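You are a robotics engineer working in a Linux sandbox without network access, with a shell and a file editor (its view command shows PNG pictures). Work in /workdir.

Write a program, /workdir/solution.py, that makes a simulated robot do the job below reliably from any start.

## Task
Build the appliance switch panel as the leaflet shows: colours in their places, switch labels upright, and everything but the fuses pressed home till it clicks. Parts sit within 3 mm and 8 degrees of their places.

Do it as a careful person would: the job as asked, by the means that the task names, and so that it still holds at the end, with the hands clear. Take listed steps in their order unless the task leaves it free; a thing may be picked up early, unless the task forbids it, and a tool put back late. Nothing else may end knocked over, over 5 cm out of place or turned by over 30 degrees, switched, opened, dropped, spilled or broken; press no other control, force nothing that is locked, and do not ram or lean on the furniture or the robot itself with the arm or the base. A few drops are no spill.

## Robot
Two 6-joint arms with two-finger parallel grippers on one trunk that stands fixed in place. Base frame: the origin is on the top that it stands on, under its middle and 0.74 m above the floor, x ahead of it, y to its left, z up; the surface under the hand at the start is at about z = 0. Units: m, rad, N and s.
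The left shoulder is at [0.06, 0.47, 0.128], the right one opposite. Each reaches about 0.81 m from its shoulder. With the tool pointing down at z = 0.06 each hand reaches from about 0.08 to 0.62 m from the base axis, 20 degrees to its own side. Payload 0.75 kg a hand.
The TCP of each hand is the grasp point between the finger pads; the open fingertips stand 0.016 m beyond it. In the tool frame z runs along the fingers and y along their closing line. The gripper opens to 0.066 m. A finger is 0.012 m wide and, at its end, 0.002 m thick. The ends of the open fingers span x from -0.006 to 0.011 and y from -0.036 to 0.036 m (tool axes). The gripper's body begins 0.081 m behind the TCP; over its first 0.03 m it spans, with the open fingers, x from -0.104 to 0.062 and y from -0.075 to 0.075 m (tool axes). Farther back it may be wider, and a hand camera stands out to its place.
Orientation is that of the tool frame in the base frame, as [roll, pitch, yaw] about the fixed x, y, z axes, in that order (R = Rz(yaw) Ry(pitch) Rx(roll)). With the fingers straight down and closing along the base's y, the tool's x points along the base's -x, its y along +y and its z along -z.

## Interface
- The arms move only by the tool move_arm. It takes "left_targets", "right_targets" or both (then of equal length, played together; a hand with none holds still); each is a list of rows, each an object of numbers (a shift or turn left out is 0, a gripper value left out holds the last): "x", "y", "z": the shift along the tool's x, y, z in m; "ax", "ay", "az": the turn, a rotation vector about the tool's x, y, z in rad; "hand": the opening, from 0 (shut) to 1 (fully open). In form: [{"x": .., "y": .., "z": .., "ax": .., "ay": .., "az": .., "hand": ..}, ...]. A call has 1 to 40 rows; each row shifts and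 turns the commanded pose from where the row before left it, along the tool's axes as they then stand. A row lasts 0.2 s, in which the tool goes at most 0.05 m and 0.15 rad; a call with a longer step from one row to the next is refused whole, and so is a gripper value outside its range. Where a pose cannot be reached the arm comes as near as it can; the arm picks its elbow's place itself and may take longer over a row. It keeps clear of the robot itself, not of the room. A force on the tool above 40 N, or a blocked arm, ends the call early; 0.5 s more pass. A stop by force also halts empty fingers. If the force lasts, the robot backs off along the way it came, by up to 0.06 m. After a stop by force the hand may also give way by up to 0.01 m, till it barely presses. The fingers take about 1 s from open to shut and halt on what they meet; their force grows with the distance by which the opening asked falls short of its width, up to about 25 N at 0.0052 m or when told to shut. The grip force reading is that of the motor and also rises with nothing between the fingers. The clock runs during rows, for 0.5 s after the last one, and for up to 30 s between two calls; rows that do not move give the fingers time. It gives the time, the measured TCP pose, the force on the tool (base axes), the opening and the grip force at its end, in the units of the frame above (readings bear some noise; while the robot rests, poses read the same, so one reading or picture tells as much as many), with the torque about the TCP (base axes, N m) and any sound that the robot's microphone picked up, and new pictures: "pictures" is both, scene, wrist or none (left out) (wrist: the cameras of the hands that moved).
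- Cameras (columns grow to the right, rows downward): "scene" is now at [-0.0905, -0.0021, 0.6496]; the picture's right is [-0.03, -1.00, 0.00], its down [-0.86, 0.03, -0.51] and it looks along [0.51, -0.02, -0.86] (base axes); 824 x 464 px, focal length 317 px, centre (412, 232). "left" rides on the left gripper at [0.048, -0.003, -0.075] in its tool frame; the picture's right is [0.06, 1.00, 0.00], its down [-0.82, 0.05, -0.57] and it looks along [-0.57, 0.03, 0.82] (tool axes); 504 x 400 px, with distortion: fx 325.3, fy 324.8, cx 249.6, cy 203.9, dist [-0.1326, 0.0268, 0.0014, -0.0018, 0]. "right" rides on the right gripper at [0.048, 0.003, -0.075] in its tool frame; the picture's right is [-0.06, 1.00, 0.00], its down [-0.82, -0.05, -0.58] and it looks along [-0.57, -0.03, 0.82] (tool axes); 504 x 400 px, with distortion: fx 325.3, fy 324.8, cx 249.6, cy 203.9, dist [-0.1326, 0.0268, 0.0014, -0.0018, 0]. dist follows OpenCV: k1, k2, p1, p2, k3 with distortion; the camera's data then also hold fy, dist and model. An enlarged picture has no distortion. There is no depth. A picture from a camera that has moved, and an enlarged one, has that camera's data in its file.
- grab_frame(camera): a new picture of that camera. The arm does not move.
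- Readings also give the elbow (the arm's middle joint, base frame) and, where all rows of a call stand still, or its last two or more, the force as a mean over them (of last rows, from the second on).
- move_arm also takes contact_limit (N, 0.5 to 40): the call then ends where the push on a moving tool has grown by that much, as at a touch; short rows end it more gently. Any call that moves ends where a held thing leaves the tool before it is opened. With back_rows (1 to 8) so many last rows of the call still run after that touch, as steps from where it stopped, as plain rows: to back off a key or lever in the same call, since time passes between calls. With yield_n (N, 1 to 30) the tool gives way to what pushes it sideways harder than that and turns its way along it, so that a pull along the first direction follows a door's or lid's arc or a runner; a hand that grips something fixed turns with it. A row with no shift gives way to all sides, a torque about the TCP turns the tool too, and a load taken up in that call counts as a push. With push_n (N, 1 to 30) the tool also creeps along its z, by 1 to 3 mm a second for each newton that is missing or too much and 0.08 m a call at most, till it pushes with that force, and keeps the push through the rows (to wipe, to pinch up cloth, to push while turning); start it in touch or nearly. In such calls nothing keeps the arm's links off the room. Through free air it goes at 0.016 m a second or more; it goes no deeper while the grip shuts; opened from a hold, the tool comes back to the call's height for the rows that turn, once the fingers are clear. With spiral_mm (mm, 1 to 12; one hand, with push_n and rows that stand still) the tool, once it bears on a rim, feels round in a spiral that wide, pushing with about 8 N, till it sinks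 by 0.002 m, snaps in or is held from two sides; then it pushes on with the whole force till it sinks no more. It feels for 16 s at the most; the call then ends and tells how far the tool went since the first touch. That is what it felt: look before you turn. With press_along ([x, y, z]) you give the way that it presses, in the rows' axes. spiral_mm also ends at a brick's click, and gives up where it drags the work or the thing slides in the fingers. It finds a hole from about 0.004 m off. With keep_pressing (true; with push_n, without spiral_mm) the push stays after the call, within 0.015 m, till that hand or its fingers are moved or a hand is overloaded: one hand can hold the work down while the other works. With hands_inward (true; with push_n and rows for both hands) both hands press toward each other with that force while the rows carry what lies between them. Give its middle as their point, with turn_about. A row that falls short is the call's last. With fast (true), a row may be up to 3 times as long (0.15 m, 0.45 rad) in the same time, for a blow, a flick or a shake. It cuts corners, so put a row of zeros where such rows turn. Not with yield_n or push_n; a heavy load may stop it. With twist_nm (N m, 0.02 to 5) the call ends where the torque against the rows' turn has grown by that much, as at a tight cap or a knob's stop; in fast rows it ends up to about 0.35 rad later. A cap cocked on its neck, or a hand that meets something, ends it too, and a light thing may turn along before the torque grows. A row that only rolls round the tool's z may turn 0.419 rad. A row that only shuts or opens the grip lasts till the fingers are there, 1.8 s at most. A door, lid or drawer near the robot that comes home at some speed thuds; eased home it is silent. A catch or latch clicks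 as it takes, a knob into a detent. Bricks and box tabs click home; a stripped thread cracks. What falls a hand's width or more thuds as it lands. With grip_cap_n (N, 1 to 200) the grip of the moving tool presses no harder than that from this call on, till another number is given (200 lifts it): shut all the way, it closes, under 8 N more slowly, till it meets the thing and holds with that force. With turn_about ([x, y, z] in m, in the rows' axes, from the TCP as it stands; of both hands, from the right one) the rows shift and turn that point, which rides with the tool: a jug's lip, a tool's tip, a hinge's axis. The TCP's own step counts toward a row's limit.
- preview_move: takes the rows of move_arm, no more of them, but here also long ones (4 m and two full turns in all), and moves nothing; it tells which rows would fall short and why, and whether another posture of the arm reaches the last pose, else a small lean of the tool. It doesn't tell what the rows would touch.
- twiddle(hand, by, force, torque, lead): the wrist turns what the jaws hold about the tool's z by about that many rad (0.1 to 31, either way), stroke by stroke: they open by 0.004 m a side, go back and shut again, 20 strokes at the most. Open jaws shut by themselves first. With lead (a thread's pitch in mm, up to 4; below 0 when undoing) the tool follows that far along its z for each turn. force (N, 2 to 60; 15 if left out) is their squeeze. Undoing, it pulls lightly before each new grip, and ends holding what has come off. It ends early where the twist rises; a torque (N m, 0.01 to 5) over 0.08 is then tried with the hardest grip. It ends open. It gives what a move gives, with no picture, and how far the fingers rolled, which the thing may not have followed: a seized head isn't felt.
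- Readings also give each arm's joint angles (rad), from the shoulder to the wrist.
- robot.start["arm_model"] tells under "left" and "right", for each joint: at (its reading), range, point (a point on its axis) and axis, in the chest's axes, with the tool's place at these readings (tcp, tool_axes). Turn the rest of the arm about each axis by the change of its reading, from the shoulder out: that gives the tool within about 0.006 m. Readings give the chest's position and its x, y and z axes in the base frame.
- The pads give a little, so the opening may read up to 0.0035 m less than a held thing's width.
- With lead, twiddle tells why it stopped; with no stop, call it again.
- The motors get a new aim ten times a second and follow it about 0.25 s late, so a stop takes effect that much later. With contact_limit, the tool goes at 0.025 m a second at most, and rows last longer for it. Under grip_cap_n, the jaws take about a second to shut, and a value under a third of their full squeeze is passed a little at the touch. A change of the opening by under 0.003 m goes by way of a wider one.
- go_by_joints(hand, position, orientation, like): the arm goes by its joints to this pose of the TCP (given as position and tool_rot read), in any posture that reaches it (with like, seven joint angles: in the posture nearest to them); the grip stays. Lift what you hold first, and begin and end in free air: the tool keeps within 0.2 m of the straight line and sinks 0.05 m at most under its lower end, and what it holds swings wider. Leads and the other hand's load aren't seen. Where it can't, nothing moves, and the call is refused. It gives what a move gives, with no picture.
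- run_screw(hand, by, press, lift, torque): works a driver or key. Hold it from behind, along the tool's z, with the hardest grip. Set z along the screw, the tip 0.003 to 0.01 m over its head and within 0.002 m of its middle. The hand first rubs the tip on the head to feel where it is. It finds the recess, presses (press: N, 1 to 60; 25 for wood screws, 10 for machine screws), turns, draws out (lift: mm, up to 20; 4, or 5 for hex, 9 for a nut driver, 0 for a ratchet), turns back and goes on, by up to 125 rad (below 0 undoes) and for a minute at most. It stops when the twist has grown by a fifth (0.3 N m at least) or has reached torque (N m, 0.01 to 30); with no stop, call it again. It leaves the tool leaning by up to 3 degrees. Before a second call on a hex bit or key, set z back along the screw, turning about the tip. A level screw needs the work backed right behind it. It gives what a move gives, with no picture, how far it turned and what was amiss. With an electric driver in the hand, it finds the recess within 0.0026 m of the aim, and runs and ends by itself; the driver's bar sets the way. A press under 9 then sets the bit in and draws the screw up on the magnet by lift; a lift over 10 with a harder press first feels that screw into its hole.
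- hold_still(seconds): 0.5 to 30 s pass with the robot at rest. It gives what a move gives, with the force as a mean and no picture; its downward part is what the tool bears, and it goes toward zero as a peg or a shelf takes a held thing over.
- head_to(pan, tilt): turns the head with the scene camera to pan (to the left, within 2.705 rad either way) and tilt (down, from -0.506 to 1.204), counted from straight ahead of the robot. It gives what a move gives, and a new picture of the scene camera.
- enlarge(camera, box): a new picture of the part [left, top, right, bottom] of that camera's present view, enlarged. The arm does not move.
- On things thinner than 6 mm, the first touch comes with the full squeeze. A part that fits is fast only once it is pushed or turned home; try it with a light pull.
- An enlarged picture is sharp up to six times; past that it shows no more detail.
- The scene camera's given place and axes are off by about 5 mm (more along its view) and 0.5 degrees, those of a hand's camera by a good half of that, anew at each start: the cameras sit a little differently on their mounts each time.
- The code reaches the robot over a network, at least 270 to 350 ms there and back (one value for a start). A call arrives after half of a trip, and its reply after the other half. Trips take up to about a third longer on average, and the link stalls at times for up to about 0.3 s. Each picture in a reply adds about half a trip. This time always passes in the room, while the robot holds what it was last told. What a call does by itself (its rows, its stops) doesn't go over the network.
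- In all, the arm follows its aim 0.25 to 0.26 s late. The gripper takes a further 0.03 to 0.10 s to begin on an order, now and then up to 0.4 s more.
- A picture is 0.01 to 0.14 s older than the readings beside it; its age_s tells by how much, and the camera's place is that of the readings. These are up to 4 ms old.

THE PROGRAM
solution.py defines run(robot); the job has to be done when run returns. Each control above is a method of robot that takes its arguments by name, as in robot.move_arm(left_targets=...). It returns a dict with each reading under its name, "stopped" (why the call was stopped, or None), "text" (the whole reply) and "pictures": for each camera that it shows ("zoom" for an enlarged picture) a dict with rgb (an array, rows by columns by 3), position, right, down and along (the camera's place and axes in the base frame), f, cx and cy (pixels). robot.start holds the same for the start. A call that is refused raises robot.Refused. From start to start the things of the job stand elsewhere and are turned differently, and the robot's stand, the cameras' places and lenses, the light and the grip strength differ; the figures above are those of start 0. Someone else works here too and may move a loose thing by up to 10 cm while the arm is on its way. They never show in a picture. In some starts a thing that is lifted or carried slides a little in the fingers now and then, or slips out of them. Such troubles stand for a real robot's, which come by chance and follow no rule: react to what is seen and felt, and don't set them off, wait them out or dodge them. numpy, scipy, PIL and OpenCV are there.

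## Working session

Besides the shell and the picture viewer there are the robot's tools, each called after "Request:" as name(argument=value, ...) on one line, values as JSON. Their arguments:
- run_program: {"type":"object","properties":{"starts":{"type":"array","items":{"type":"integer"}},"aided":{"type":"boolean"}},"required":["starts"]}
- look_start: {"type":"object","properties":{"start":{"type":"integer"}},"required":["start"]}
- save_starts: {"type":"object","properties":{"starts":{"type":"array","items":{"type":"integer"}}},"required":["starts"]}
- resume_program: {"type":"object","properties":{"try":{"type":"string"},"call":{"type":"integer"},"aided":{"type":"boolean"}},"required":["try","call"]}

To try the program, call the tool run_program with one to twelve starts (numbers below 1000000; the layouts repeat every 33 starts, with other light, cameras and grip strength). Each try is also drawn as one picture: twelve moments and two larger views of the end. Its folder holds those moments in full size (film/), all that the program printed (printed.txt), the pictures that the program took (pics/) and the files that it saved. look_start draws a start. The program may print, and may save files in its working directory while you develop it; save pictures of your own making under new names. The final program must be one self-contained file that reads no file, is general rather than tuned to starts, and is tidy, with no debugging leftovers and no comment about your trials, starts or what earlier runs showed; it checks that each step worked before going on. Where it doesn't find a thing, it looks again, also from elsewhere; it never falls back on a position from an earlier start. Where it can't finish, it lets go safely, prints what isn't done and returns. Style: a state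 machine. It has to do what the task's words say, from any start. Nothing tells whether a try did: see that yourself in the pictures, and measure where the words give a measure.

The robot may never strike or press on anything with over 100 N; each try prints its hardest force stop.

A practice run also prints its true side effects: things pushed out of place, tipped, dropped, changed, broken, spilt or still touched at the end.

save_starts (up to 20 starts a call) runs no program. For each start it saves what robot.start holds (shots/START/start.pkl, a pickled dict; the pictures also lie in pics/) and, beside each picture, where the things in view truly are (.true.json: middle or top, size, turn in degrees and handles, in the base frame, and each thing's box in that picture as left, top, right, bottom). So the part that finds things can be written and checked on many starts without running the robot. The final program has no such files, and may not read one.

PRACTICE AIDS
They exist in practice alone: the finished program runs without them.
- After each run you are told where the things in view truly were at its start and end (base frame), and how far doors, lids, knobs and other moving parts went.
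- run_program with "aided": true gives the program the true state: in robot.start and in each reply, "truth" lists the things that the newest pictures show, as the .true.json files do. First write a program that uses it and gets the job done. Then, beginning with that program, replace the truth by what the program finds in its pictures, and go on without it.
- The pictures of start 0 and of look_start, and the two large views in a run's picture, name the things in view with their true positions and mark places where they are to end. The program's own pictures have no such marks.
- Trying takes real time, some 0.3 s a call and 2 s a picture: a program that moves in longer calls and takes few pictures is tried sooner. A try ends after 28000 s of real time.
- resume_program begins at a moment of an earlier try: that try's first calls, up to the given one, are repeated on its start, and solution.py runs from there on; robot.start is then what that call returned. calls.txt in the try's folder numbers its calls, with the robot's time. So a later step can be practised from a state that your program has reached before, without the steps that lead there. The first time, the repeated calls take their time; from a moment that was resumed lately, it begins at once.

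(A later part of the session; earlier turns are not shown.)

```bash
cd /workdir; cat dev/cp7.py; ls runs | tail -30; grep -n '##' runs/018*start1/log.txt 2>/dev/null | cut -c1-60 | head -20; nproc; free -g | head -2
```

```text
exec(open('/workdir/dev/vt.py').read())
import re
np.set_printoptions(linewidth=200,suppress=True,precision=1,formatter={'float':lambda v:'%5.1f'%v})
run=sys.argv[1]; L=pickle.load(open(f'/workdir/runs/{run}/log.pkl','rb')); s=sys.argv[2]; a,b=int(sys.argv[3]),int(sys.argv[4])
sh=np.array([.06,.47 if s=='left' else -.47,.128]); aim=None; ref=None
for c in L:
    if s+'_position' not in c: continue
    T=pose(c[s+'_position'],Rotation.from_euler('xyz',c[s+'_tool_rot']).as_matrix())
    if aim is None: aim=T
    if c['call']=='go_by_joints' and c['kw']['hand']==s: aim=pose(c['kw']['position'],Rotation.from_euler('xyz',c['kw']['orientation']).as_matrix())
    if c['call']=='move_arm':
        for r in c['kw'].get(s+'_targets',()): aim=aim@pose([r.get(k,0) for k in 'xyz'],turn([r.get('a'+k,0) for k in 'xyz']))
    if a<=c['n']<=b:
        q=solve_joints(sh,T,stretch=True); qa=solve_joints(sh,aim,stretch=True)
        F=np.array(c.get(s+'_mean force') or c[s+'_contact_force']); tau=jacobian(sh,q).T@np.r_[F,c[s+'_moment']]
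        qr=np.array(c[s+'_joint angles'])[[0,1,3,4,5,6]]; 
        if ref is None: ref=(qa.copy(),qr.copy())
        sg=np.array([1,1,1,1,1,1]) if s=='right' else np.array([-1,1,1,-1,1,-1])
        print(c['n'],c['call'][:1],'aim',(qa-ref[0])[:5]*1e3,'q',((qr-ref[1])*sg)[:5]*1e3,'tau/K',(tau/STIFFNESS)[:5]*1e3,'err',((qr-ref[1])*sg-tau/STIFFNESS-(qa-ref[0]))[:5]*1e3)
014_start10
014_start3
015_start0
015_start2
016_start10
016_start11
016_start13
016_start15
016_start37
016_start39
016_start4
016_start43
016_start44
016_start46
016_start48
016_start6
017_start1
017_start12
017_start14
017_start16
017_start17
017_start18
017_start19
017_start2
017_start5
017_start7
017_start8
017_start9
018_start16
018_start7
2
               total        used        free      shared  buff/cache   available
Mem:               3           0           3           0           0           3
```

```bash
cd /workdir; grep '##' runs/018_start16/log.txt | cut -c1-170 | head -24; ls runs/017_start1 | grep -v jpg | head -20
```

```text
[29] ## arm right -30 tilt 5
[42] ## air hold 0.4,-2.3,0.6 2.4,-2.3,-1.3 1.7,-1.1,0.3 3.5,-1.2,-1.2 4.3,-1.1,-1.4 5.6,-1.0,-2.5 5.2,-0.9,-1.2 6.4,-0.9,-2.4 7.1,-2.7,-3.0 5.6,-2.5,-1.3 6.8,-2.6,-2.5 7
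[48] ## air still -1.6,0.0,2.1 -1.1,0.0,1.7 -0.4,0.0,1.0 -0.2,0.0,0.7 0.2,0.0,0.6 1.1,0.0,0.1 F [-1.  0.  0.]
[60] ## air 1N -1.8,0.0,2.4 1.2,-0.1,-2.1 -0.2,-0.0,-1.9 1.1,-1.0,0.7 -0.6,-1.0,2.6 -0.3,-1.0,0.0 -1.8,-0.7,6.7 -2.0,-0.7,6.5 -0.2,-0.7,5.0 0.4,-0.7,3.6 0.2,-0.7,4.2 1.2,
[69] ## air2 still -0.1,0.1,0.9 1.6,0.0,-0.8 1.2,0.1,0.7 3.5,0.0,-1.1 3.6,0.1,-0.5 4.4,0.1,-1.5 5.6,0.1,-2.6 4.6,0.1,-0.7 F [-0. -0.  2.]
[75] ## near hold -1.3,0.1,2.6 -0.4,0.1,1.6 -0.4,0.1,1.6 -0.4,0.1,1.6 -0.4,0.1,1.6 F [ 0. -2.  8.]
[94] ## 1N steps 0.0,0.0,0.0 2.9,-0.1,-4.1 6.4,-0.2,-8.5 6.4,-0.2,-8.5 8.1,2.1,-11.2 8.1,2.1,-11.2 8.1,2.1,-11.2 8.4,2.1,-11.4 8.4,2.1,-11.4 10.4,2.0,-14.1 10.4,2.0,-14.1
[99] ## unload -0.4,-0.0,0.1 -0.4,-0.0,0.1 -0.4,-0.0,0.1 -0.4,-0.0,0.1 -2.3,-2.3,3.0 F [ 0. -1.  3.]
[106] ## near hold 2.2,0.0,-1.9 2.5,0.1,-1.4 3.7,0.1,-2.5 3.7,0.1,-2.5 3.7,0.1,-2.5 F [-1. -1.  7.]
[113] ## smooth 3.3,-3.8,-4.5 3.0,-3.8,-4.3 3.0,-3.8,-4.3 3.2,-6.2,-4.4 3.2,-6.2,-4.4 3.2,-6.2,-4.4 3.2,-6.2,-4.4 F [-1. -0. 18.]
[118] ## unload -1.1,0.0,1.7 -1.4,0.1,3.8 -1.4,0.1,3.8 -1.4,0.1,3.8 -1.4,0.1,3.8 F [ 0. -1.  3.]
[125] ## near hold 1.8,0.0,-1.8 1.5,0.1,-0.6 2.6,-0.1,-1.7 1.7,-0.1,-0.3 1.7,-0.1,-0.3 F [-1. -2.  6.]
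[139] ## step -1.1,-6.1,1.5 -1.1,-5.9,1.5 -1.1,-5.9,1.5 -1.1,-5.9,1.5 -1.1,-5.9,1.5 -1.1,-5.9,1.5 -1.1,-5.9,1.5 -1.2,-5.9,1.3 0.7,-6.0,-1.4 0.7,-6.0,-1.4 0.7,-6.0,-1.4 -1
[144] ## unload -0.3,2.3,0.1 -0.5,2.3,0.4 -0.5,2.2,0.4 -0.5,3.6,0.3 -0.5,3.6,0.3 F [-3. -2.  7.]
[145] ## arm right 30 tilt 5
[158] ## air hold 0.6,0.0,0.2 1.3,0.1,-0.1 4.5,0.0,-2.6 3.8,1.2,-1.1 3.6,1.2,-1.9 4.8,1.2,-3.2 5.3,0.1,-1.7 6.2,0.1,-2.7 7.1,0.1,-3.5 7.8,0.1,-4.6 7.4,0.1,-3.8 7.8,0.1,-4
[164] ## air still -0.2,0.0,-0.3 0.2,0.0,-0.9 0.8,0.0,-1.4 -1.3,0.1,1.3 -1.8,0.0,1.7 -1.6,0.0,1.4 F [ 0. -0.  1.]
[176] ## air 1N 0.4,-0.0,-0.6 6.7,1.1,-10.1 7.0,4.3,-6.6 15.4,2.2,-8.5 19.3,2.3,-9.3 21.0,2.3,-10.8 21.8,4.6,-8.9 19.7,4.6,-6.3 20.2,4.6,-6.9 22.8,4.6,-8.9 21.3,4.6,-6.8 
[185] ## air2 still 0.8,-2.2,-0.1 1.0,-2.2,-1.2 0.8,-2.1,-0.2 3.9,-2.1,-1.6 3.1,-2.1,-0.1 1.8,-2.1,-0.4 3.1,-2.1,-1.5 2.8,-2.1,-0.8 F [0. 0. 2.]
[191] ## near hold 1.9,-0.0,-1.8 0.6,0.0,-0.3 1.4,0.0,-1.2 1.4,0.2,-1.2 1.4,-2.1,-1.2 F [-0. -2.  6.]
[210] ## 1N steps 0.2,-0.0,-0.3 2.7,-0.0,-3.1 4.9,-0.1,-6.1 2.7,-0.0,-3.1 2.7,-0.0,-3.1 3.8,-3.4,-4.6 3.8,-3.4,-4.6 3.8,-3.4,-4.6 3.8,-3.4,-4.6 3.8,-3.4,-4.6 3.8,-3.4,-4.
[215] ## unload -0.1,-0.0,0.1 -2.4,0.0,3.0 -2.4,-0.1,3.0 -2.4,2.1,3.0 -4.6,2.2,6.0 F [-3. -4.  4.]
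[222] ## near hold 2.8,0.0,-2.4 2.1,-0.1,-1.1 3.3,-0.1,-2.3 4.0,-0.1,-3.4 4.0,-0.1,-3.4 F [-2. -2.  6.]
[229] ## smooth 0.2,2.5,-0.1 0.2,2.5,-0.1 0.2,2.5,-0.1 0.2,2.5,-0.1 0.2,2.5,-0.1 0.1,0.0,-0.1 0.1,0.0,-0.1 F [-0. -1. 20.]
calls.txt
events.pkl
film
film.png
fits.pkl
log.pkl
log.txt
pics
printed.txt
solution.py
```

```bash
cd /workdir; python3 dev/cp7.py 018_start16 right 69 144 | cut -c1-160 | head -80
```

```text
69 m aim [  0.0   0.0   0.0   0.0   0.0] q [  0.0   0.0   0.0   0.0   0.0] tau/K [  1.4  -2.1  -0.1   1.0   1.6] err [ -1.4   2.1   0.1  -1.0  -1.6]
70 m aim [ -0.5  12.0  15.9   1.7 -30.9] q [  0.0  14.0   8.0   0.0 -26.0] tau/K [ -0.9  -3.1  -1.2  -1.2   0.1] err [  1.4   5.1  -6.7  -0.5   4.8]
71 h aim [ -0.5  12.0  15.9   1.7 -30.9] q [  0.0  14.0   8.0   0.0 -26.0] tau/K [ -0.3  -2.6  -0.9  -0.1   0.6] err [  0.8   4.6  -7.1  -1.6   4.4]
72 h aim [ -0.5  12.0  15.9   1.7 -30.9] q [  1.0  14.0   8.0   0.0 -26.0] tau/K [ -2.1 -10.9  -2.9  -1.7   2.2] err [  3.6  13.0  -5.1  -0.0   2.8]
73 h aim [ -0.5  12.0  15.9   1.7 -30.9] q [  1.0  14.0   8.0   0.0 -26.0] tau/K [ -2.1 -12.8  -3.2  -1.5   2.8] err [  3.5  14.8  -4.7  -0.1   2.1]
74 h aim [ -0.5  12.0  15.9   1.7 -30.9] q [  1.0  14.0   8.0   0.0 -26.0] tau/K [ -1.5 -13.7  -3.7  -1.6   1.9] err [  3.0  15.7  -4.2  -0.1   3.1]
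75 h aim [ -0.5  12.0  15.9   1.7 -30.9] q [  1.0  14.0   8.0   0.0 -26.0] tau/K [ -1.6 -13.9  -3.6  -1.8   2.6] err [  3.1  15.9  -4.3   0.1   2.4]
76 m aim [ -0.5  13.9  16.6   1.7 -30.8] q [  1.0  14.0   8.0   0.0 -26.0] tau/K [ -1.3 -18.9  -6.4  -1.0   0.6] err [  2.8  19.0  -2.2  -0.6   4.2]
77 m aim [ -0.5  15.8  17.3   1.7 -30.8] q [  1.0  14.0  10.0   0.0 -28.0] tau/K [ -0.4 -26.4  -8.7  -0.6   1.2] err [  1.9  24.5   1.5  -1.1   1.6]
78 m aim [ -0.5  17.7  17.9   1.7 -30.7] q [  1.0  10.0  14.0   0.0 -31.0] tau/K [  0.5 -27.1  -9.2  -0.3   0.5] err [  1.0  19.3   5.3  -1.4  -0.9]
79 m aim [ -0.5  19.6  18.6   1.7 -30.6] q [  1.0  10.0  14.0   0.0 -33.0] tau/K [ -2.5 -29.5  -9.5  -2.3   1.8] err [  4.0  19.8   4.9   0.6  -4.2]
80 m aim [ -0.5  21.5  19.3   1.7 -30.5] q [  0.0  10.0  15.0   2.0 -35.0] tau/K [ -1.4 -21.1  -6.3  -1.9   1.6] err [  1.8   9.6   2.1   2.2  -6.1]
81 m aim [ -0.5  23.5  19.9   1.7 -30.4] q [  0.0  10.0  15.0   3.0 -35.0] tau/K [ -2.6 -30.3  -9.8  -2.3   1.5] err [  3.1  16.8   4.9   3.6  -6.1]
82 m aim [ -0.5  25.4  20.6   1.7 -30.3] q [  0.0   8.0  15.0   3.0 -35.0] tau/K [ -2.0 -27.5  -7.3  -1.7   3.9] err [  2.4  10.1   1.7   3.0  -8.6]
83 m aim [ -0.5  27.3  21.2   1.7 -30.3] q [  0.0   8.0  15.0   2.0 -35.0] tau/K [ -2.8 -32.0 -10.6  -2.3   1.0] err [  3.3  12.7   4.3   2.6  -5.7]
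84 m aim [ -0.5  29.2  21.9   1.7 -30.2] q [  0.0   8.0  15.0   2.0 -37.0] tau/K [ -3.7 -33.0 -10.4  -3.1   2.1] err [  4.2  11.9   3.6   3.4  -8.9]
85 m aim [ -0.5  31.1  22.5   1.7 -30.2] q [  0.0   8.0  17.0   2.0 -37.0] tau/K [ -3.3 -37.8 -12.1  -2.4   2.4] err [  3.8  14.8   6.6   2.7  -9.2]
86 m aim [ -0.5  33.0  23.2   1.7 -30.1] q [  0.0   8.0  17.0   2.0 -37.0] tau/K [  1.2 -31.5  -9.6   0.4   1.8] err [ -0.8   6.6   3.5  -0.1  -8.7]
87 m aim [ -0.5  34.9  23.8   1.7 -30.0] q [  0.0   8.0  17.0   2.0 -37.0] tau/K [ -4.0 -31.6  -9.7  -2.9   1.7] err [  4.4   4.7   2.9   3.2  -8.6]
88 m aim [ -0.5  36.8  24.5   1.7 -30.0] q [  0.0   8.0  17.0   2.0 -37.0] tau/K [ -3.3 -33.6 -10.6  -2.9   1.6] err [  3.7   4.9   3.2   3.2  -8.6]
89 m aim [ -0.5  38.7  25.1   1.7 -30.0] q [  0.0   8.0  17.0   2.0 -38.0] tau/K [ -1.4 -40.9 -14.5  -1.1  -1.3] err [  1.9  10.2   6.4   1.4  -6.7]
90 h aim [ -0.5  38.7  25.1   1.7 -30.0] q [  0.0   8.0  19.0   2.0 -38.0] tau/K [ -1.9 -42.2 -14.8  -1.8  -1.0] err [  2.4  11.5   8.7   2.1  -7.0]
91 h aim [ -0.5  38.7  25.1   1.7 -30.0] q [  0.0   7.0  19.0   2.0 -40.0] tau/K [ -1.9 -41.6 -14.8  -1.8  -1.4] err [  2.4  10.0   8.7   2.0  -8.7]
92 h aim [ -0.5  38.7  25.1   1.7 -30.0] q [  0.0   7.0  19.0   2.0 -40.0] tau/K [ -1.6 -41.6 -14.8  -1.8  -1.6] err [  2.1  10.0   8.7   2.1  -8.4]
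93 h aim [ -0.5  38.7  25.1   1.7 -30.0] q [  0.0   7.0  21.0   2.0 -42.0] tau/K [ -1.5 -41.1 -14.8  -1.7  -2.0] err [  2.0   9.4  10.7   1.9 -10.0]
94 h aim [ -0.5  38.7  25.1   1.7 -30.0] q [  0.0   7.0  21.0   2.0 -40.0] tau/K [ -1.7 -35.1 -12.4  -1.5  -2.8] err [  2.2   3.5   8.3   1.8  -7.2]
95 m aim [ -0.5  12.0  15.9   1.7 -30.9] q [  0.0   7.0  19.0   2.0 -40.0] tau/K [ -0.9  -7.8  -2.6  -0.9  -0.9] err [  1.4   2.8   5.7   1.3  -8.1]
96 h aim [ -0.5  12.0  15.9   1.7 -30.9] q [  0.0   7.0  19.0   2.0 -40.0] tau/K [ -0.7  -6.8  -2.1  -0.4  -0.7] err [  1.1   1.8   5.1   0.7  -8.4]
97 h aim [ -0.5  12.0  15.9   1.7 -30.9] q [  0.0   7.0  19.0   2.0 -38.0] tau/K [ -2.2  -7.3  -2.2  -1.3  -0.2] err [  2.7   2.4   5.2   1.6  -6.9]
98 h aim [ -0.5  12.0  15.9   1.7 -30.9] q [  0.0   7.0  19.0   2.0 -38.0] tau/K [ -2.6  -7.7  -2.3  -1.9   0.1] err [  3.1   2.7   5.3   2.2  -7.2]
99 h aim [ -0.5  12.0  15.9   1.7 -30.9] q [  0.0   8.0  19.0   0.0 -38.0] tau/K [ -2.3  -8.4  -2.5  -1.8   0.0] err [  2.8   4.4   5.6   0.2  -7.1]
100 m aim [ -1.3 -37.4 -15.3   1.7   2.3] q [  1.0  -4.0   3.0   7.0 -14.0] tau/K [  0.5   5.0   2.1   0.3   0.4] err [  1.8  28.4  16.2   5.0 -16.7]
101 m aim [ -2.0  12.0  15.9  -1.7 -30.9] q [  0.0   8.0  12.0   5.0 -33.0] tau/K [  1.7  -4.5  -2.8   1.4  -2.5] err [  0.2   0.6  -1.1   5.3   0.5]
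102 h aim [ -2.0  12.0  15.9  -1.7 -30.9] q [  0.0   8.0  12.0   5.0 -33.0] tau/K [  0.6  -3.8  -1.8   0.4  -1.1] err [  1.3  -0.2  -2.1   6.3  -1.0]
103 h aim [ -2.0  12.0  15.9  -1.7 -30.9] q [  0.0  10.0  14.0   5.0 -33.0] tau/K [  0.2  -3.1  -1.1   0.2   0.2] err [  1.8   1.1  -0.8   6.5  -2.2]
104 h aim [ -2.0  12.0  15.9  -1.7 -30.9] q [  0.0  10.0  14.0   5.0 -33.0] tau/K [  0.3  -3.2  -1.0   0.3   0.7] err [  1.7   1.2  -1.0   6.4  -2.8]
105 h aim [ -2.0  12.0  15.9  -1.7 -30.9] q [  0.0  10.0  14.0   5.0 -33.0] tau/K [  0.9 -12.3  -3.3   1.1   2.0] err [  1.0  10.3   1.4   5.6  -4.0]
106 h aim [ -2.0  12.0  15.9  -1.7 -30.9] q [  0.0  10.0  14.0   5.0 -33.0] tau/K [  1.4 -12.5  -3.6   0.8   1.5] err [  0.6  10.5   1.6   5.9  -3.6]
107 m aim [ -2.0  38.8  25.3  -1.6 -29.6] q [  0.0   8.0  17.0   2.0 -38.0] tau/K [  1.7 -37.9 -12.4   1.5   0.2] err [  0.3   7.1   4.1   2.1  -8.6]
108 h aim [ -2.0  38.8  25.3  -1.6 -29.6] q [  1.0   8.0  17.0   2.0 -38.0] tau/K [  1.0 -35.6 -12.2   1.1  -0.8] err [  2.0   4.8   3.9   2.4  -7.6]
109 h aim [ -2.0  38.8  25.3  -1.6 -29.6] q [  1.0   8.0  17.0   0.0 -38.0] tau/K [ -0.2 -35.8 -12.5   0.4  -1.5] err [  3.1   5.0   4.2   1.2  -6.9]
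110 h aim [ -2.0  38.8  25.3  -1.6 -29.6] q [  1.0   8.0  17.0   0.0 -38.0] tau/K [ -0.0 -34.9 -12.0   0.7  -1.1] err [  3.0   4.0   3.7   0.9  -7.3]
111 h aim [ -2.0  38.8  25.3  -1.6 -29.6] q [  1.0   8.0  17.0   0.0 -38.0] tau/K [  0.4 -35.7 -12.3   0.9  -1.1] err [  2.6   4.9   4.0   0.7  -7.4]
112 h aim [ -2.0  38.8  25.3  -1.6 -29.6] q [  1.0   8.0  17.0   0.0 -38.0] tau/K [  0.3 -35.8 -12.3   0.6  -1.1] err [  2.7   4.9   4.0   1.0  -7.4]
113 h aim [ -2.0  38.8  25.3  -1.6 -29.6] q [  1.0   8.0  17.0   0.0 -38.0] tau/K [ -0.4 -35.3 -12.2  -0.0  -1.1] err [  3.4   4.5   3.9   1.6  -7.4]
114 m aim [ -2.0  12.0  15.9  -1.7 -30.9] q [  1.0   8.0  17.0   0.0 -38.0] tau/K [ -1.3  -7.0  -3.1  -1.0  -2.6] err [  4.2   3.0   4.2   2.7  -4.4]
115 h aim [ -2.0  12.0  15.9  -1.7 -30.9] q [  1.0   8.0  17.0   0.0 -35.0] tau/K [ -1.2  -4.0  -1.3  -0.5  -0.7] err [  4.1   0.1   2.4   2.2  -3.3]
116 h aim [ -2.0  12.0  15.9  -1.7 -30.9] q [  1.0   8.0  17.0   0.0 -35.0] tau/K [ -1.5  -5.0  -1.4  -0.8  -0.2] err [  4.5   1.1   2.5   2.5  -3.8]
117 h aim [ -2.0  12.0  15.9  -1.7 -30.9] q [  1.0   8.0  15.0   0.0 -35.0] tau/K [ -1.2  -5.6  -1.7  -0.9  -0.5] err [  4.1   1.7   0.8   2.6  -3.6]
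118 h aim [ -2.0  12.0  15.9  -1.7 -30.9] q [  1.0   8.0  15.0  -2.0 -35.0] tau/K [ -2.0  -5.7  -1.6  -1.2  -0.0] err [  5.0   1.8   0.6   0.9  -4.0]
119 m aim [ -2.0 -37.4 -15.3   1.7   2.3] q [  1.0  -2.0  -2.0   0.0  -7.0] tau/K [  1.0   5.5   2.2   0.4   0.5] err [  2.0  29.9  11.1  -2.1  -9.8]
120 m aim [ -2.0  12.0  15.9   1.7 -30.9] q [ -2.0   3.0  19.0   7.0 -40.0] tau/K [ -0.4  -2.9  -1.9  -0.8  -1.3] err [  0.3  -6.1   4.9   6.1  -7.7]
121 h aim [ -2.0  12.0  15.9   1.7 -30.9] q [ -2.0   5.0  21.0   7.0 -40.0] tau/K [  0.4  -2.9  -1.5   0.2  -0.6] err [ -0.5  -4.0   6.6   5.1  -8.4]
122 h aim [ -2.0  12.0  15.9   1.7 -30.9] q [ -2.0   5.0  22.0   7.0 -40.0] tau/K [ -0.3  -3.1  -1.3   0.1  -0.4] err [  0.2  -3.8   7.3   5.3  -8.7]
123 h aim [ -2.0  12.0  15.9   1.7 -30.9] q [ -2.0   5.0  22.0   7.0 -40.0] tau/K [  0.7  -2.4  -0.1   0.3   1.7] err [ -0.8  -4.6   6.1   5.0 -10.7]
124 h aim [ -2.0  12.0  15.9   1.7 -30.9] q [ -2.0   5.0  22.0   7.0 -40.0] tau/K [  1.1  -9.6  -1.7   0.3   3.1] err [ -1.2   2.7   7.8   5.1 -12.1]
125 h aim [ -2.0  12.0  15.9   1.7 -30.9] q [ -2.0   5.0  22.0   7.0 -40.0] tau/K [  0.6 -10.4  -2.0   0.0   3.1] err [ -0.6   3.4   8.1   5.3 -12.1]
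126 m aim [ -2.0  23.5  19.9   1.7 -30.4] q [  0.0   5.0  22.0   2.0 -40.0] tau/K [ -1.6 -20.2  -6.1  -0.4   1.7] err [  3.5   1.7   8.2   0.7 -11.4]
127 h aim [ -2.0  23.5  19.9   1.7 -30.4] q [  0.0   5.0  22.0   2.0 -40.0] tau/K [ -0.3 -22.4  -6.1   0.3   3.2] err [  2.3   3.9   8.1   0.0 -12.8]
128 h aim [ -2.0  23.5  19.9   1.7 -30.4] q [  0.0   5.0  22.0   2.0 -40.0] tau/K [ -0.7 -22.0  -5.9  -0.4   3.4] err [  2.7   3.5   7.9   0.7 -13.1]
129 h aim [ -2.0  23.5  19.9   1.7 -30.4] q [  0.0   5.0  22.0   2.0 -40.0] tau/K [ -1.4 -22.1  -6.1  -0.6   3.0] err [  3.4   3.6   8.1   0.9 -12.6]
130 h aim [ -2.0  23.5  19.9   1.7 -30.4] q [  1.0   5.0  22.0   2.0 -40.0] tau/K [ -2.3 -22.6  -6.2  -1.8   3.2] err [  5.3   4.1   8.2   2.1 -12.8]
131 h aim [ -2.0  23.5  19.9   1.7 -30.4] q [  1.0   5.0  22.0   0.0 -40.0] tau/K [ -2.4 -22.4  -6.3  -1.6   2.8] err [  5.4   3.9   8.3  -0.1 -12.5]
132 h aim [ -2.0  23.5  19.9   1.7 -30.4] q [  1.0   5.0  22.0   0.0 -40.0] tau/K [ -2.8 -22.3  -5.9  -2.0   3.5] err [  5.7   3.8   8.0   0.3 -13.1]
133 m aim [ -2.0  38.7  25.2   1.7 -29.8] q [  0.0   5.0  22.0   2.0 -40.0] tau/K [ -2.2 -38.6 -11.9  -1.8   3.0] err [  4.1   4.9   8.7   2.0 -13.2]
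134 h aim [ -2.0  38.7  25.2   1.7 -29.8] q [  0.0   5.0  22.0   2.0 -40.0] tau/K [ -2.5 -41.3 -12.6  -2.3   3.5] err [  4.5   7.6   9.4   2.6 -13.7]
135 h aim [ -2.0  38.7  25.2   1.7 -29.8] q [  0.0   5.0  22.0   2.0 -40.0] tau/K [ -2.5 -41.5 -12.2  -2.3   4.3] err [  4.5   7.7   9.0   2.5 -14.5]
136 h aim [ -2.0  38.7  25.2   1.7 -29.8] q [  0.0   5.0  22.0   2.0 -40.0] tau/K [ -2.7 -41.3 -12.2  -1.8   3.8] err [  4.6   7.6   9.1   2.0 -14.0]
137 h aim [ -2.0  38.7  25.2   1.7 -29.8] q [  0.0   7.0  21.0   2.0 -38.0] tau/K [ -2.8 -39.9 -11.9  -2.9   2.1] err [  4.8   8.2   7.7   3.1 -10.4]
138 h aim [ -2.0  38.7  25.2   1.7 -29.8] q [  0.0   7.0  19.0   2.0 -37.0] tau/K [ -0.9 -30.5  -7.6  -1.5   4.8] err [  2.9  -1.3   1.4   1.7 -12.0]
139 h aim [ -2.0  38.7  25.2   1.7 -29.8] q [  0.0   8.0  19.0   2.0 -35.0] tau/K [ -1.3 -30.3  -7.6  -1.6   4.9] err [  3.3  -0.4   1.4   1.9 -10.1]
140 m aim [ -2.0  12.0  15.9   1.7 -30.9] q [  0.0   8.0  17.0   3.0 -35.0] tau/K [ -1.1 -12.2  -0.8  -1.3   6.9] err [  3.0   8.2   1.8   2.6 -10.9]
141 h aim [ -2.0  12.0  15.9   1.7 -30.9] q [  0.0   8.0  17.0   3.0 -33.0] tau/K [ -1.1  -8.4   0.3  -1.2   6.6] err [  3.0   4.4   0.8   2.5  -8.7]
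142 h aim [ -2.0  12.0  15.9   1.7 -30.9] q [  0.0   8.0  17.0   5.0 -33.0] tau/K [ -0.8  -9.5  -0.2  -1.2   6.2] err [  2.8   5.5   1.2   4.5  -8.2]
143 h aim [ -2.0  12.0  15.9   1.7 -30.9] q [  0.0   8.0  17.0   5.0 -33.0] tau/K [ -0.2 -10.1  -0.3  -0.9   6.3] err [  2.2   6.1   1.4   4.2  -8.4]
144 h aim [ -2.0  12.0  15.9   1.7 -30.9] q [  0.0   8.0  17.0   5.0 -33.0] tau/K [  0.1 -10.0  -0.1  -0.7   7.0] err [  1.8   6.0   1.2   4.1  -9.1]
```

```bash
cd /workdir; cat > dev/tm.py <<'EOF'
import pickle,re,sys,collections
run=sys.argv[1]; L=pickle.load(open(f'/workdir/runs/{run}/log.pkl','rb'))
t={}; last=0
for c in L:
    last=c.get('time',last); t[c['n']]=last
t[0]=0; prev=0; T=collections.Counter(); C=collections.Counter(); P=collections.Counter(); N=collections.Counter()
for l in open(f'/workdir/runs/{run}/log.txt'):
    m=re.match(r'\[(\d+)\] (\w+) > ',l)
    if m:
        n=int(m[1]); T[m[2]]+=t[n]-t[prev]; C[m[2]]+=n-prev; P[m[2]]+=sum(len(c['pics']) for c in L[prev:n]); N[m[2]]+=1; prev=n
for k in T: print('%-10s n=%3d  %5.0f s %4d calls %3d pics'%(k,N[k],T[k],C[k],P[k]))
print(sum(T.values()),sum(C.values()),sum(P.values()))
EOF
python3 dev/tm.py 017_start1; for r in runs/016_*; do echo $r; grep '##' $r/log.txt | sed 's/F\[[^]]*\]//; s/moved \[[^]]*\]//' | tr -d "'" | cut -c1-110; done | grep -A14 'proto 2' | head -75
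```

```text
calibrate  n=  1    130 s   29 calls  24 pics
survey     n= 23    168 s  155 calls 132 pics
plan       n= 26      0 s    0 calls   0 pics
approach   n= 26    341 s   77 calls  44 pics
grasp      n= 22    181 s  109 calls  22 pics
bring      n= 21    168 s   24 calls  20 pics
align      n= 20     52 s   20 calls  20 pics
insert     n= 20    212 s  128 calls  20 pics
release    n= 20     73 s   36 calls   0 pics
press      n= 17    215 s  115 calls   0 pics
inspect    n= 21     79 s   46 calls  21 pics
audit      n= 40     73 s   18 calls  18 pics
put_aside  n=  1      0 s    0 calls   0 pics
set_down   n=  2     28 s   10 calls   4 pics
withdraw   n=  2      7 s    4 calls   0 pics
mend       n= 18    398 s  272 calls  18 pics
shake      n=  9    117 s   56 calls   0 pics
finish     n=  1      7 s    1 calls   0 pics
2248.7 1100 343
[0] ## proto 2 0 /workdir/runs/016_start10
[320] ## real press popped black cap for place 4 [snap, pop, pop, snap, pop, snap]
[332] ## poke cap-45 15N   h0.7 [pop] all [pop, snap] net -1
[343] ## poke cover-45 15N   h0.2 [pop] all [pop] net -2
[353] ## lift -45 30 grip 20.9 [] by 3.5 pics 348 351 [] all [] net -2
[364] ## poke cap-45 15N   h0.4 [pop] all [snap, pop, snap] net -1
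[375] ## poke cover15 15N   h0.6 [] all [] net -1
[385] ## lift 20 5 grip 51.4 [] by 3.2 pics 380 383 [pop] all [pop] net -2
[396] ## poke cover15 15N   h0.6 [] all [] net -2
[407] ## poke cap-45 15N   h0.9 [pop] all [snap, pop, snap] net -1
[408] ## start net -1
[420] ## poke cap-45 12N   h0.7 [pop] all [pop, snap] net -1
[430] ## poke cap-45 12N   h0.7 [pop, snap] all [pop, snap, pop, snap] net -1
[441] ## poke cover-45 15N   h0.3 [pop] all [pop] net -2
[452] ## lift -45 30 grip 20.8 [] by 4.3 pics 446 449 [] all [] net -2
--
[0] ## proto 2 0 /workdir/runs/016_start15
[278] ## start net 0
[287] ## poke cap-45 9N   h0.8 [pop] all [pop] net -1
[298] ## poke cap-45 15N   h0.8 [] all [] net -1
[309] ## poke cover-45 15N   h0.5 [] all [] net -1
[320] ## lift -45 30 grip 21.2 [] by 3.3 pics 314 318 [] all [] net -1
[331] ## poke cap-45 15N   h0.7 [] all [] net -1
[342] ## poke cover15 15N   h0.3 [] all [] net -1
[352] ## lift 20 5 grip 51.1 [] by 3.1 pics 347 350 [] all [] net -1
[363] ## poke cover15 15N   h0.4 [] all [] net -1
[370] ## poke cap-45 3N   h0.7 [pop, snap] all [pop, snap] net -1
[377] ## poke cap-15 3N   h1.0 [pop] all [pop] net -2
[388] ## poke cap-15 15N   h0.8 [] all [] net -2
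[401] ## poke cover-15 15N   h0.4 [] all [] net -2
[411] ## lift -15 30 grip 21.0 [] by 4.4 pics 406 408 [pop, pop] all [pop, pop, snap] net -3
--
[0] ## proto 2 1 /workdir/runs/016_start39
[281] ## real press popped black cap for place 4 [snap, pop]
[289] ## poke cap-45 3N   h0.4 [pop, snap] all [pop, snap] net -1
[301] ## poke cover-45 15N   h0.5 [pop] all [pop] net -2
[312] ## lift -45 30 grip 21.1 [] by 4.7 pics 306 309 [snap] all [snap] net -1
[323] ## poke cap-45 15N   h0.6 [] all [] net -1
[334] ## poke cover15 15N   h0.5 [] all [] net -1
[345] ## lift 20 5 grip 51.2 [] by 3.1 pics 339 343 [] all [] net -1
[356] ## poke cover15 15N   h0.2 [] all [] net -1
[367] ## poke cap-45 15N   h0.7 [pop] all [pop, snap] net -1
[368] ## start net -1
[376] ## poke cap-45 6N   h0.5 [pop] all [pop, snap] net -1
[387] ## poke cap-45 15N   h0.7 [pop] all [pop, snap] net -1
[398] ## poke cover-45 15N   h0.4 [pop] all [pop] net -2
[407] ## lift -45 30 grip 20.7 [snap] by 3.5 pics 403 405 [snap, pop, snap] all [snap, pop, snap] net -1
--
[0] ## proto 2 1 /workdir/runs/016_start44
[292] ## start net 0
[300] ## poke cap-45 6N   h0.4 [pop] all [pop] net -1
[311] ## poke cap-45 15N   h0.2 [] all [] net -1
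[322] ## poke cover-45 15N   h0.0 [] all [] net -1
[333] ## lift -45 30 grip 20.7 [] by 4.3 pics 327 330 [] all [] net -1
[344] ## poke cap-45 15N   h0.6 [] all [] net -1
[355] ## poke cover15 15N   h0.6 [] all [] net -1
[365] ## lift 20 5 grip 51.5 [] by 3.5 pics 360 363 [] all [] net -1
[376] ## poke cover15 15N   h0.4 [] all [] net -1
[383] ## poke cap-45 3N   h0.2 [pop, snap] all [pop, snap, pop, snap] net -1
[391] ## poke cap-15 6N   h0.5 [pop] all [pop] net -2
[402] ## poke cap-15 15N   h0.2 [] all [] net -2
[413] ## poke cover-15 15N   h0.5 [] all [] net -2
[423] ## lift -15 30 grip 20.9 [] by 4.3 pics 418 420 [pop, pop] all [pop, pop, snap, snap] net -2
```

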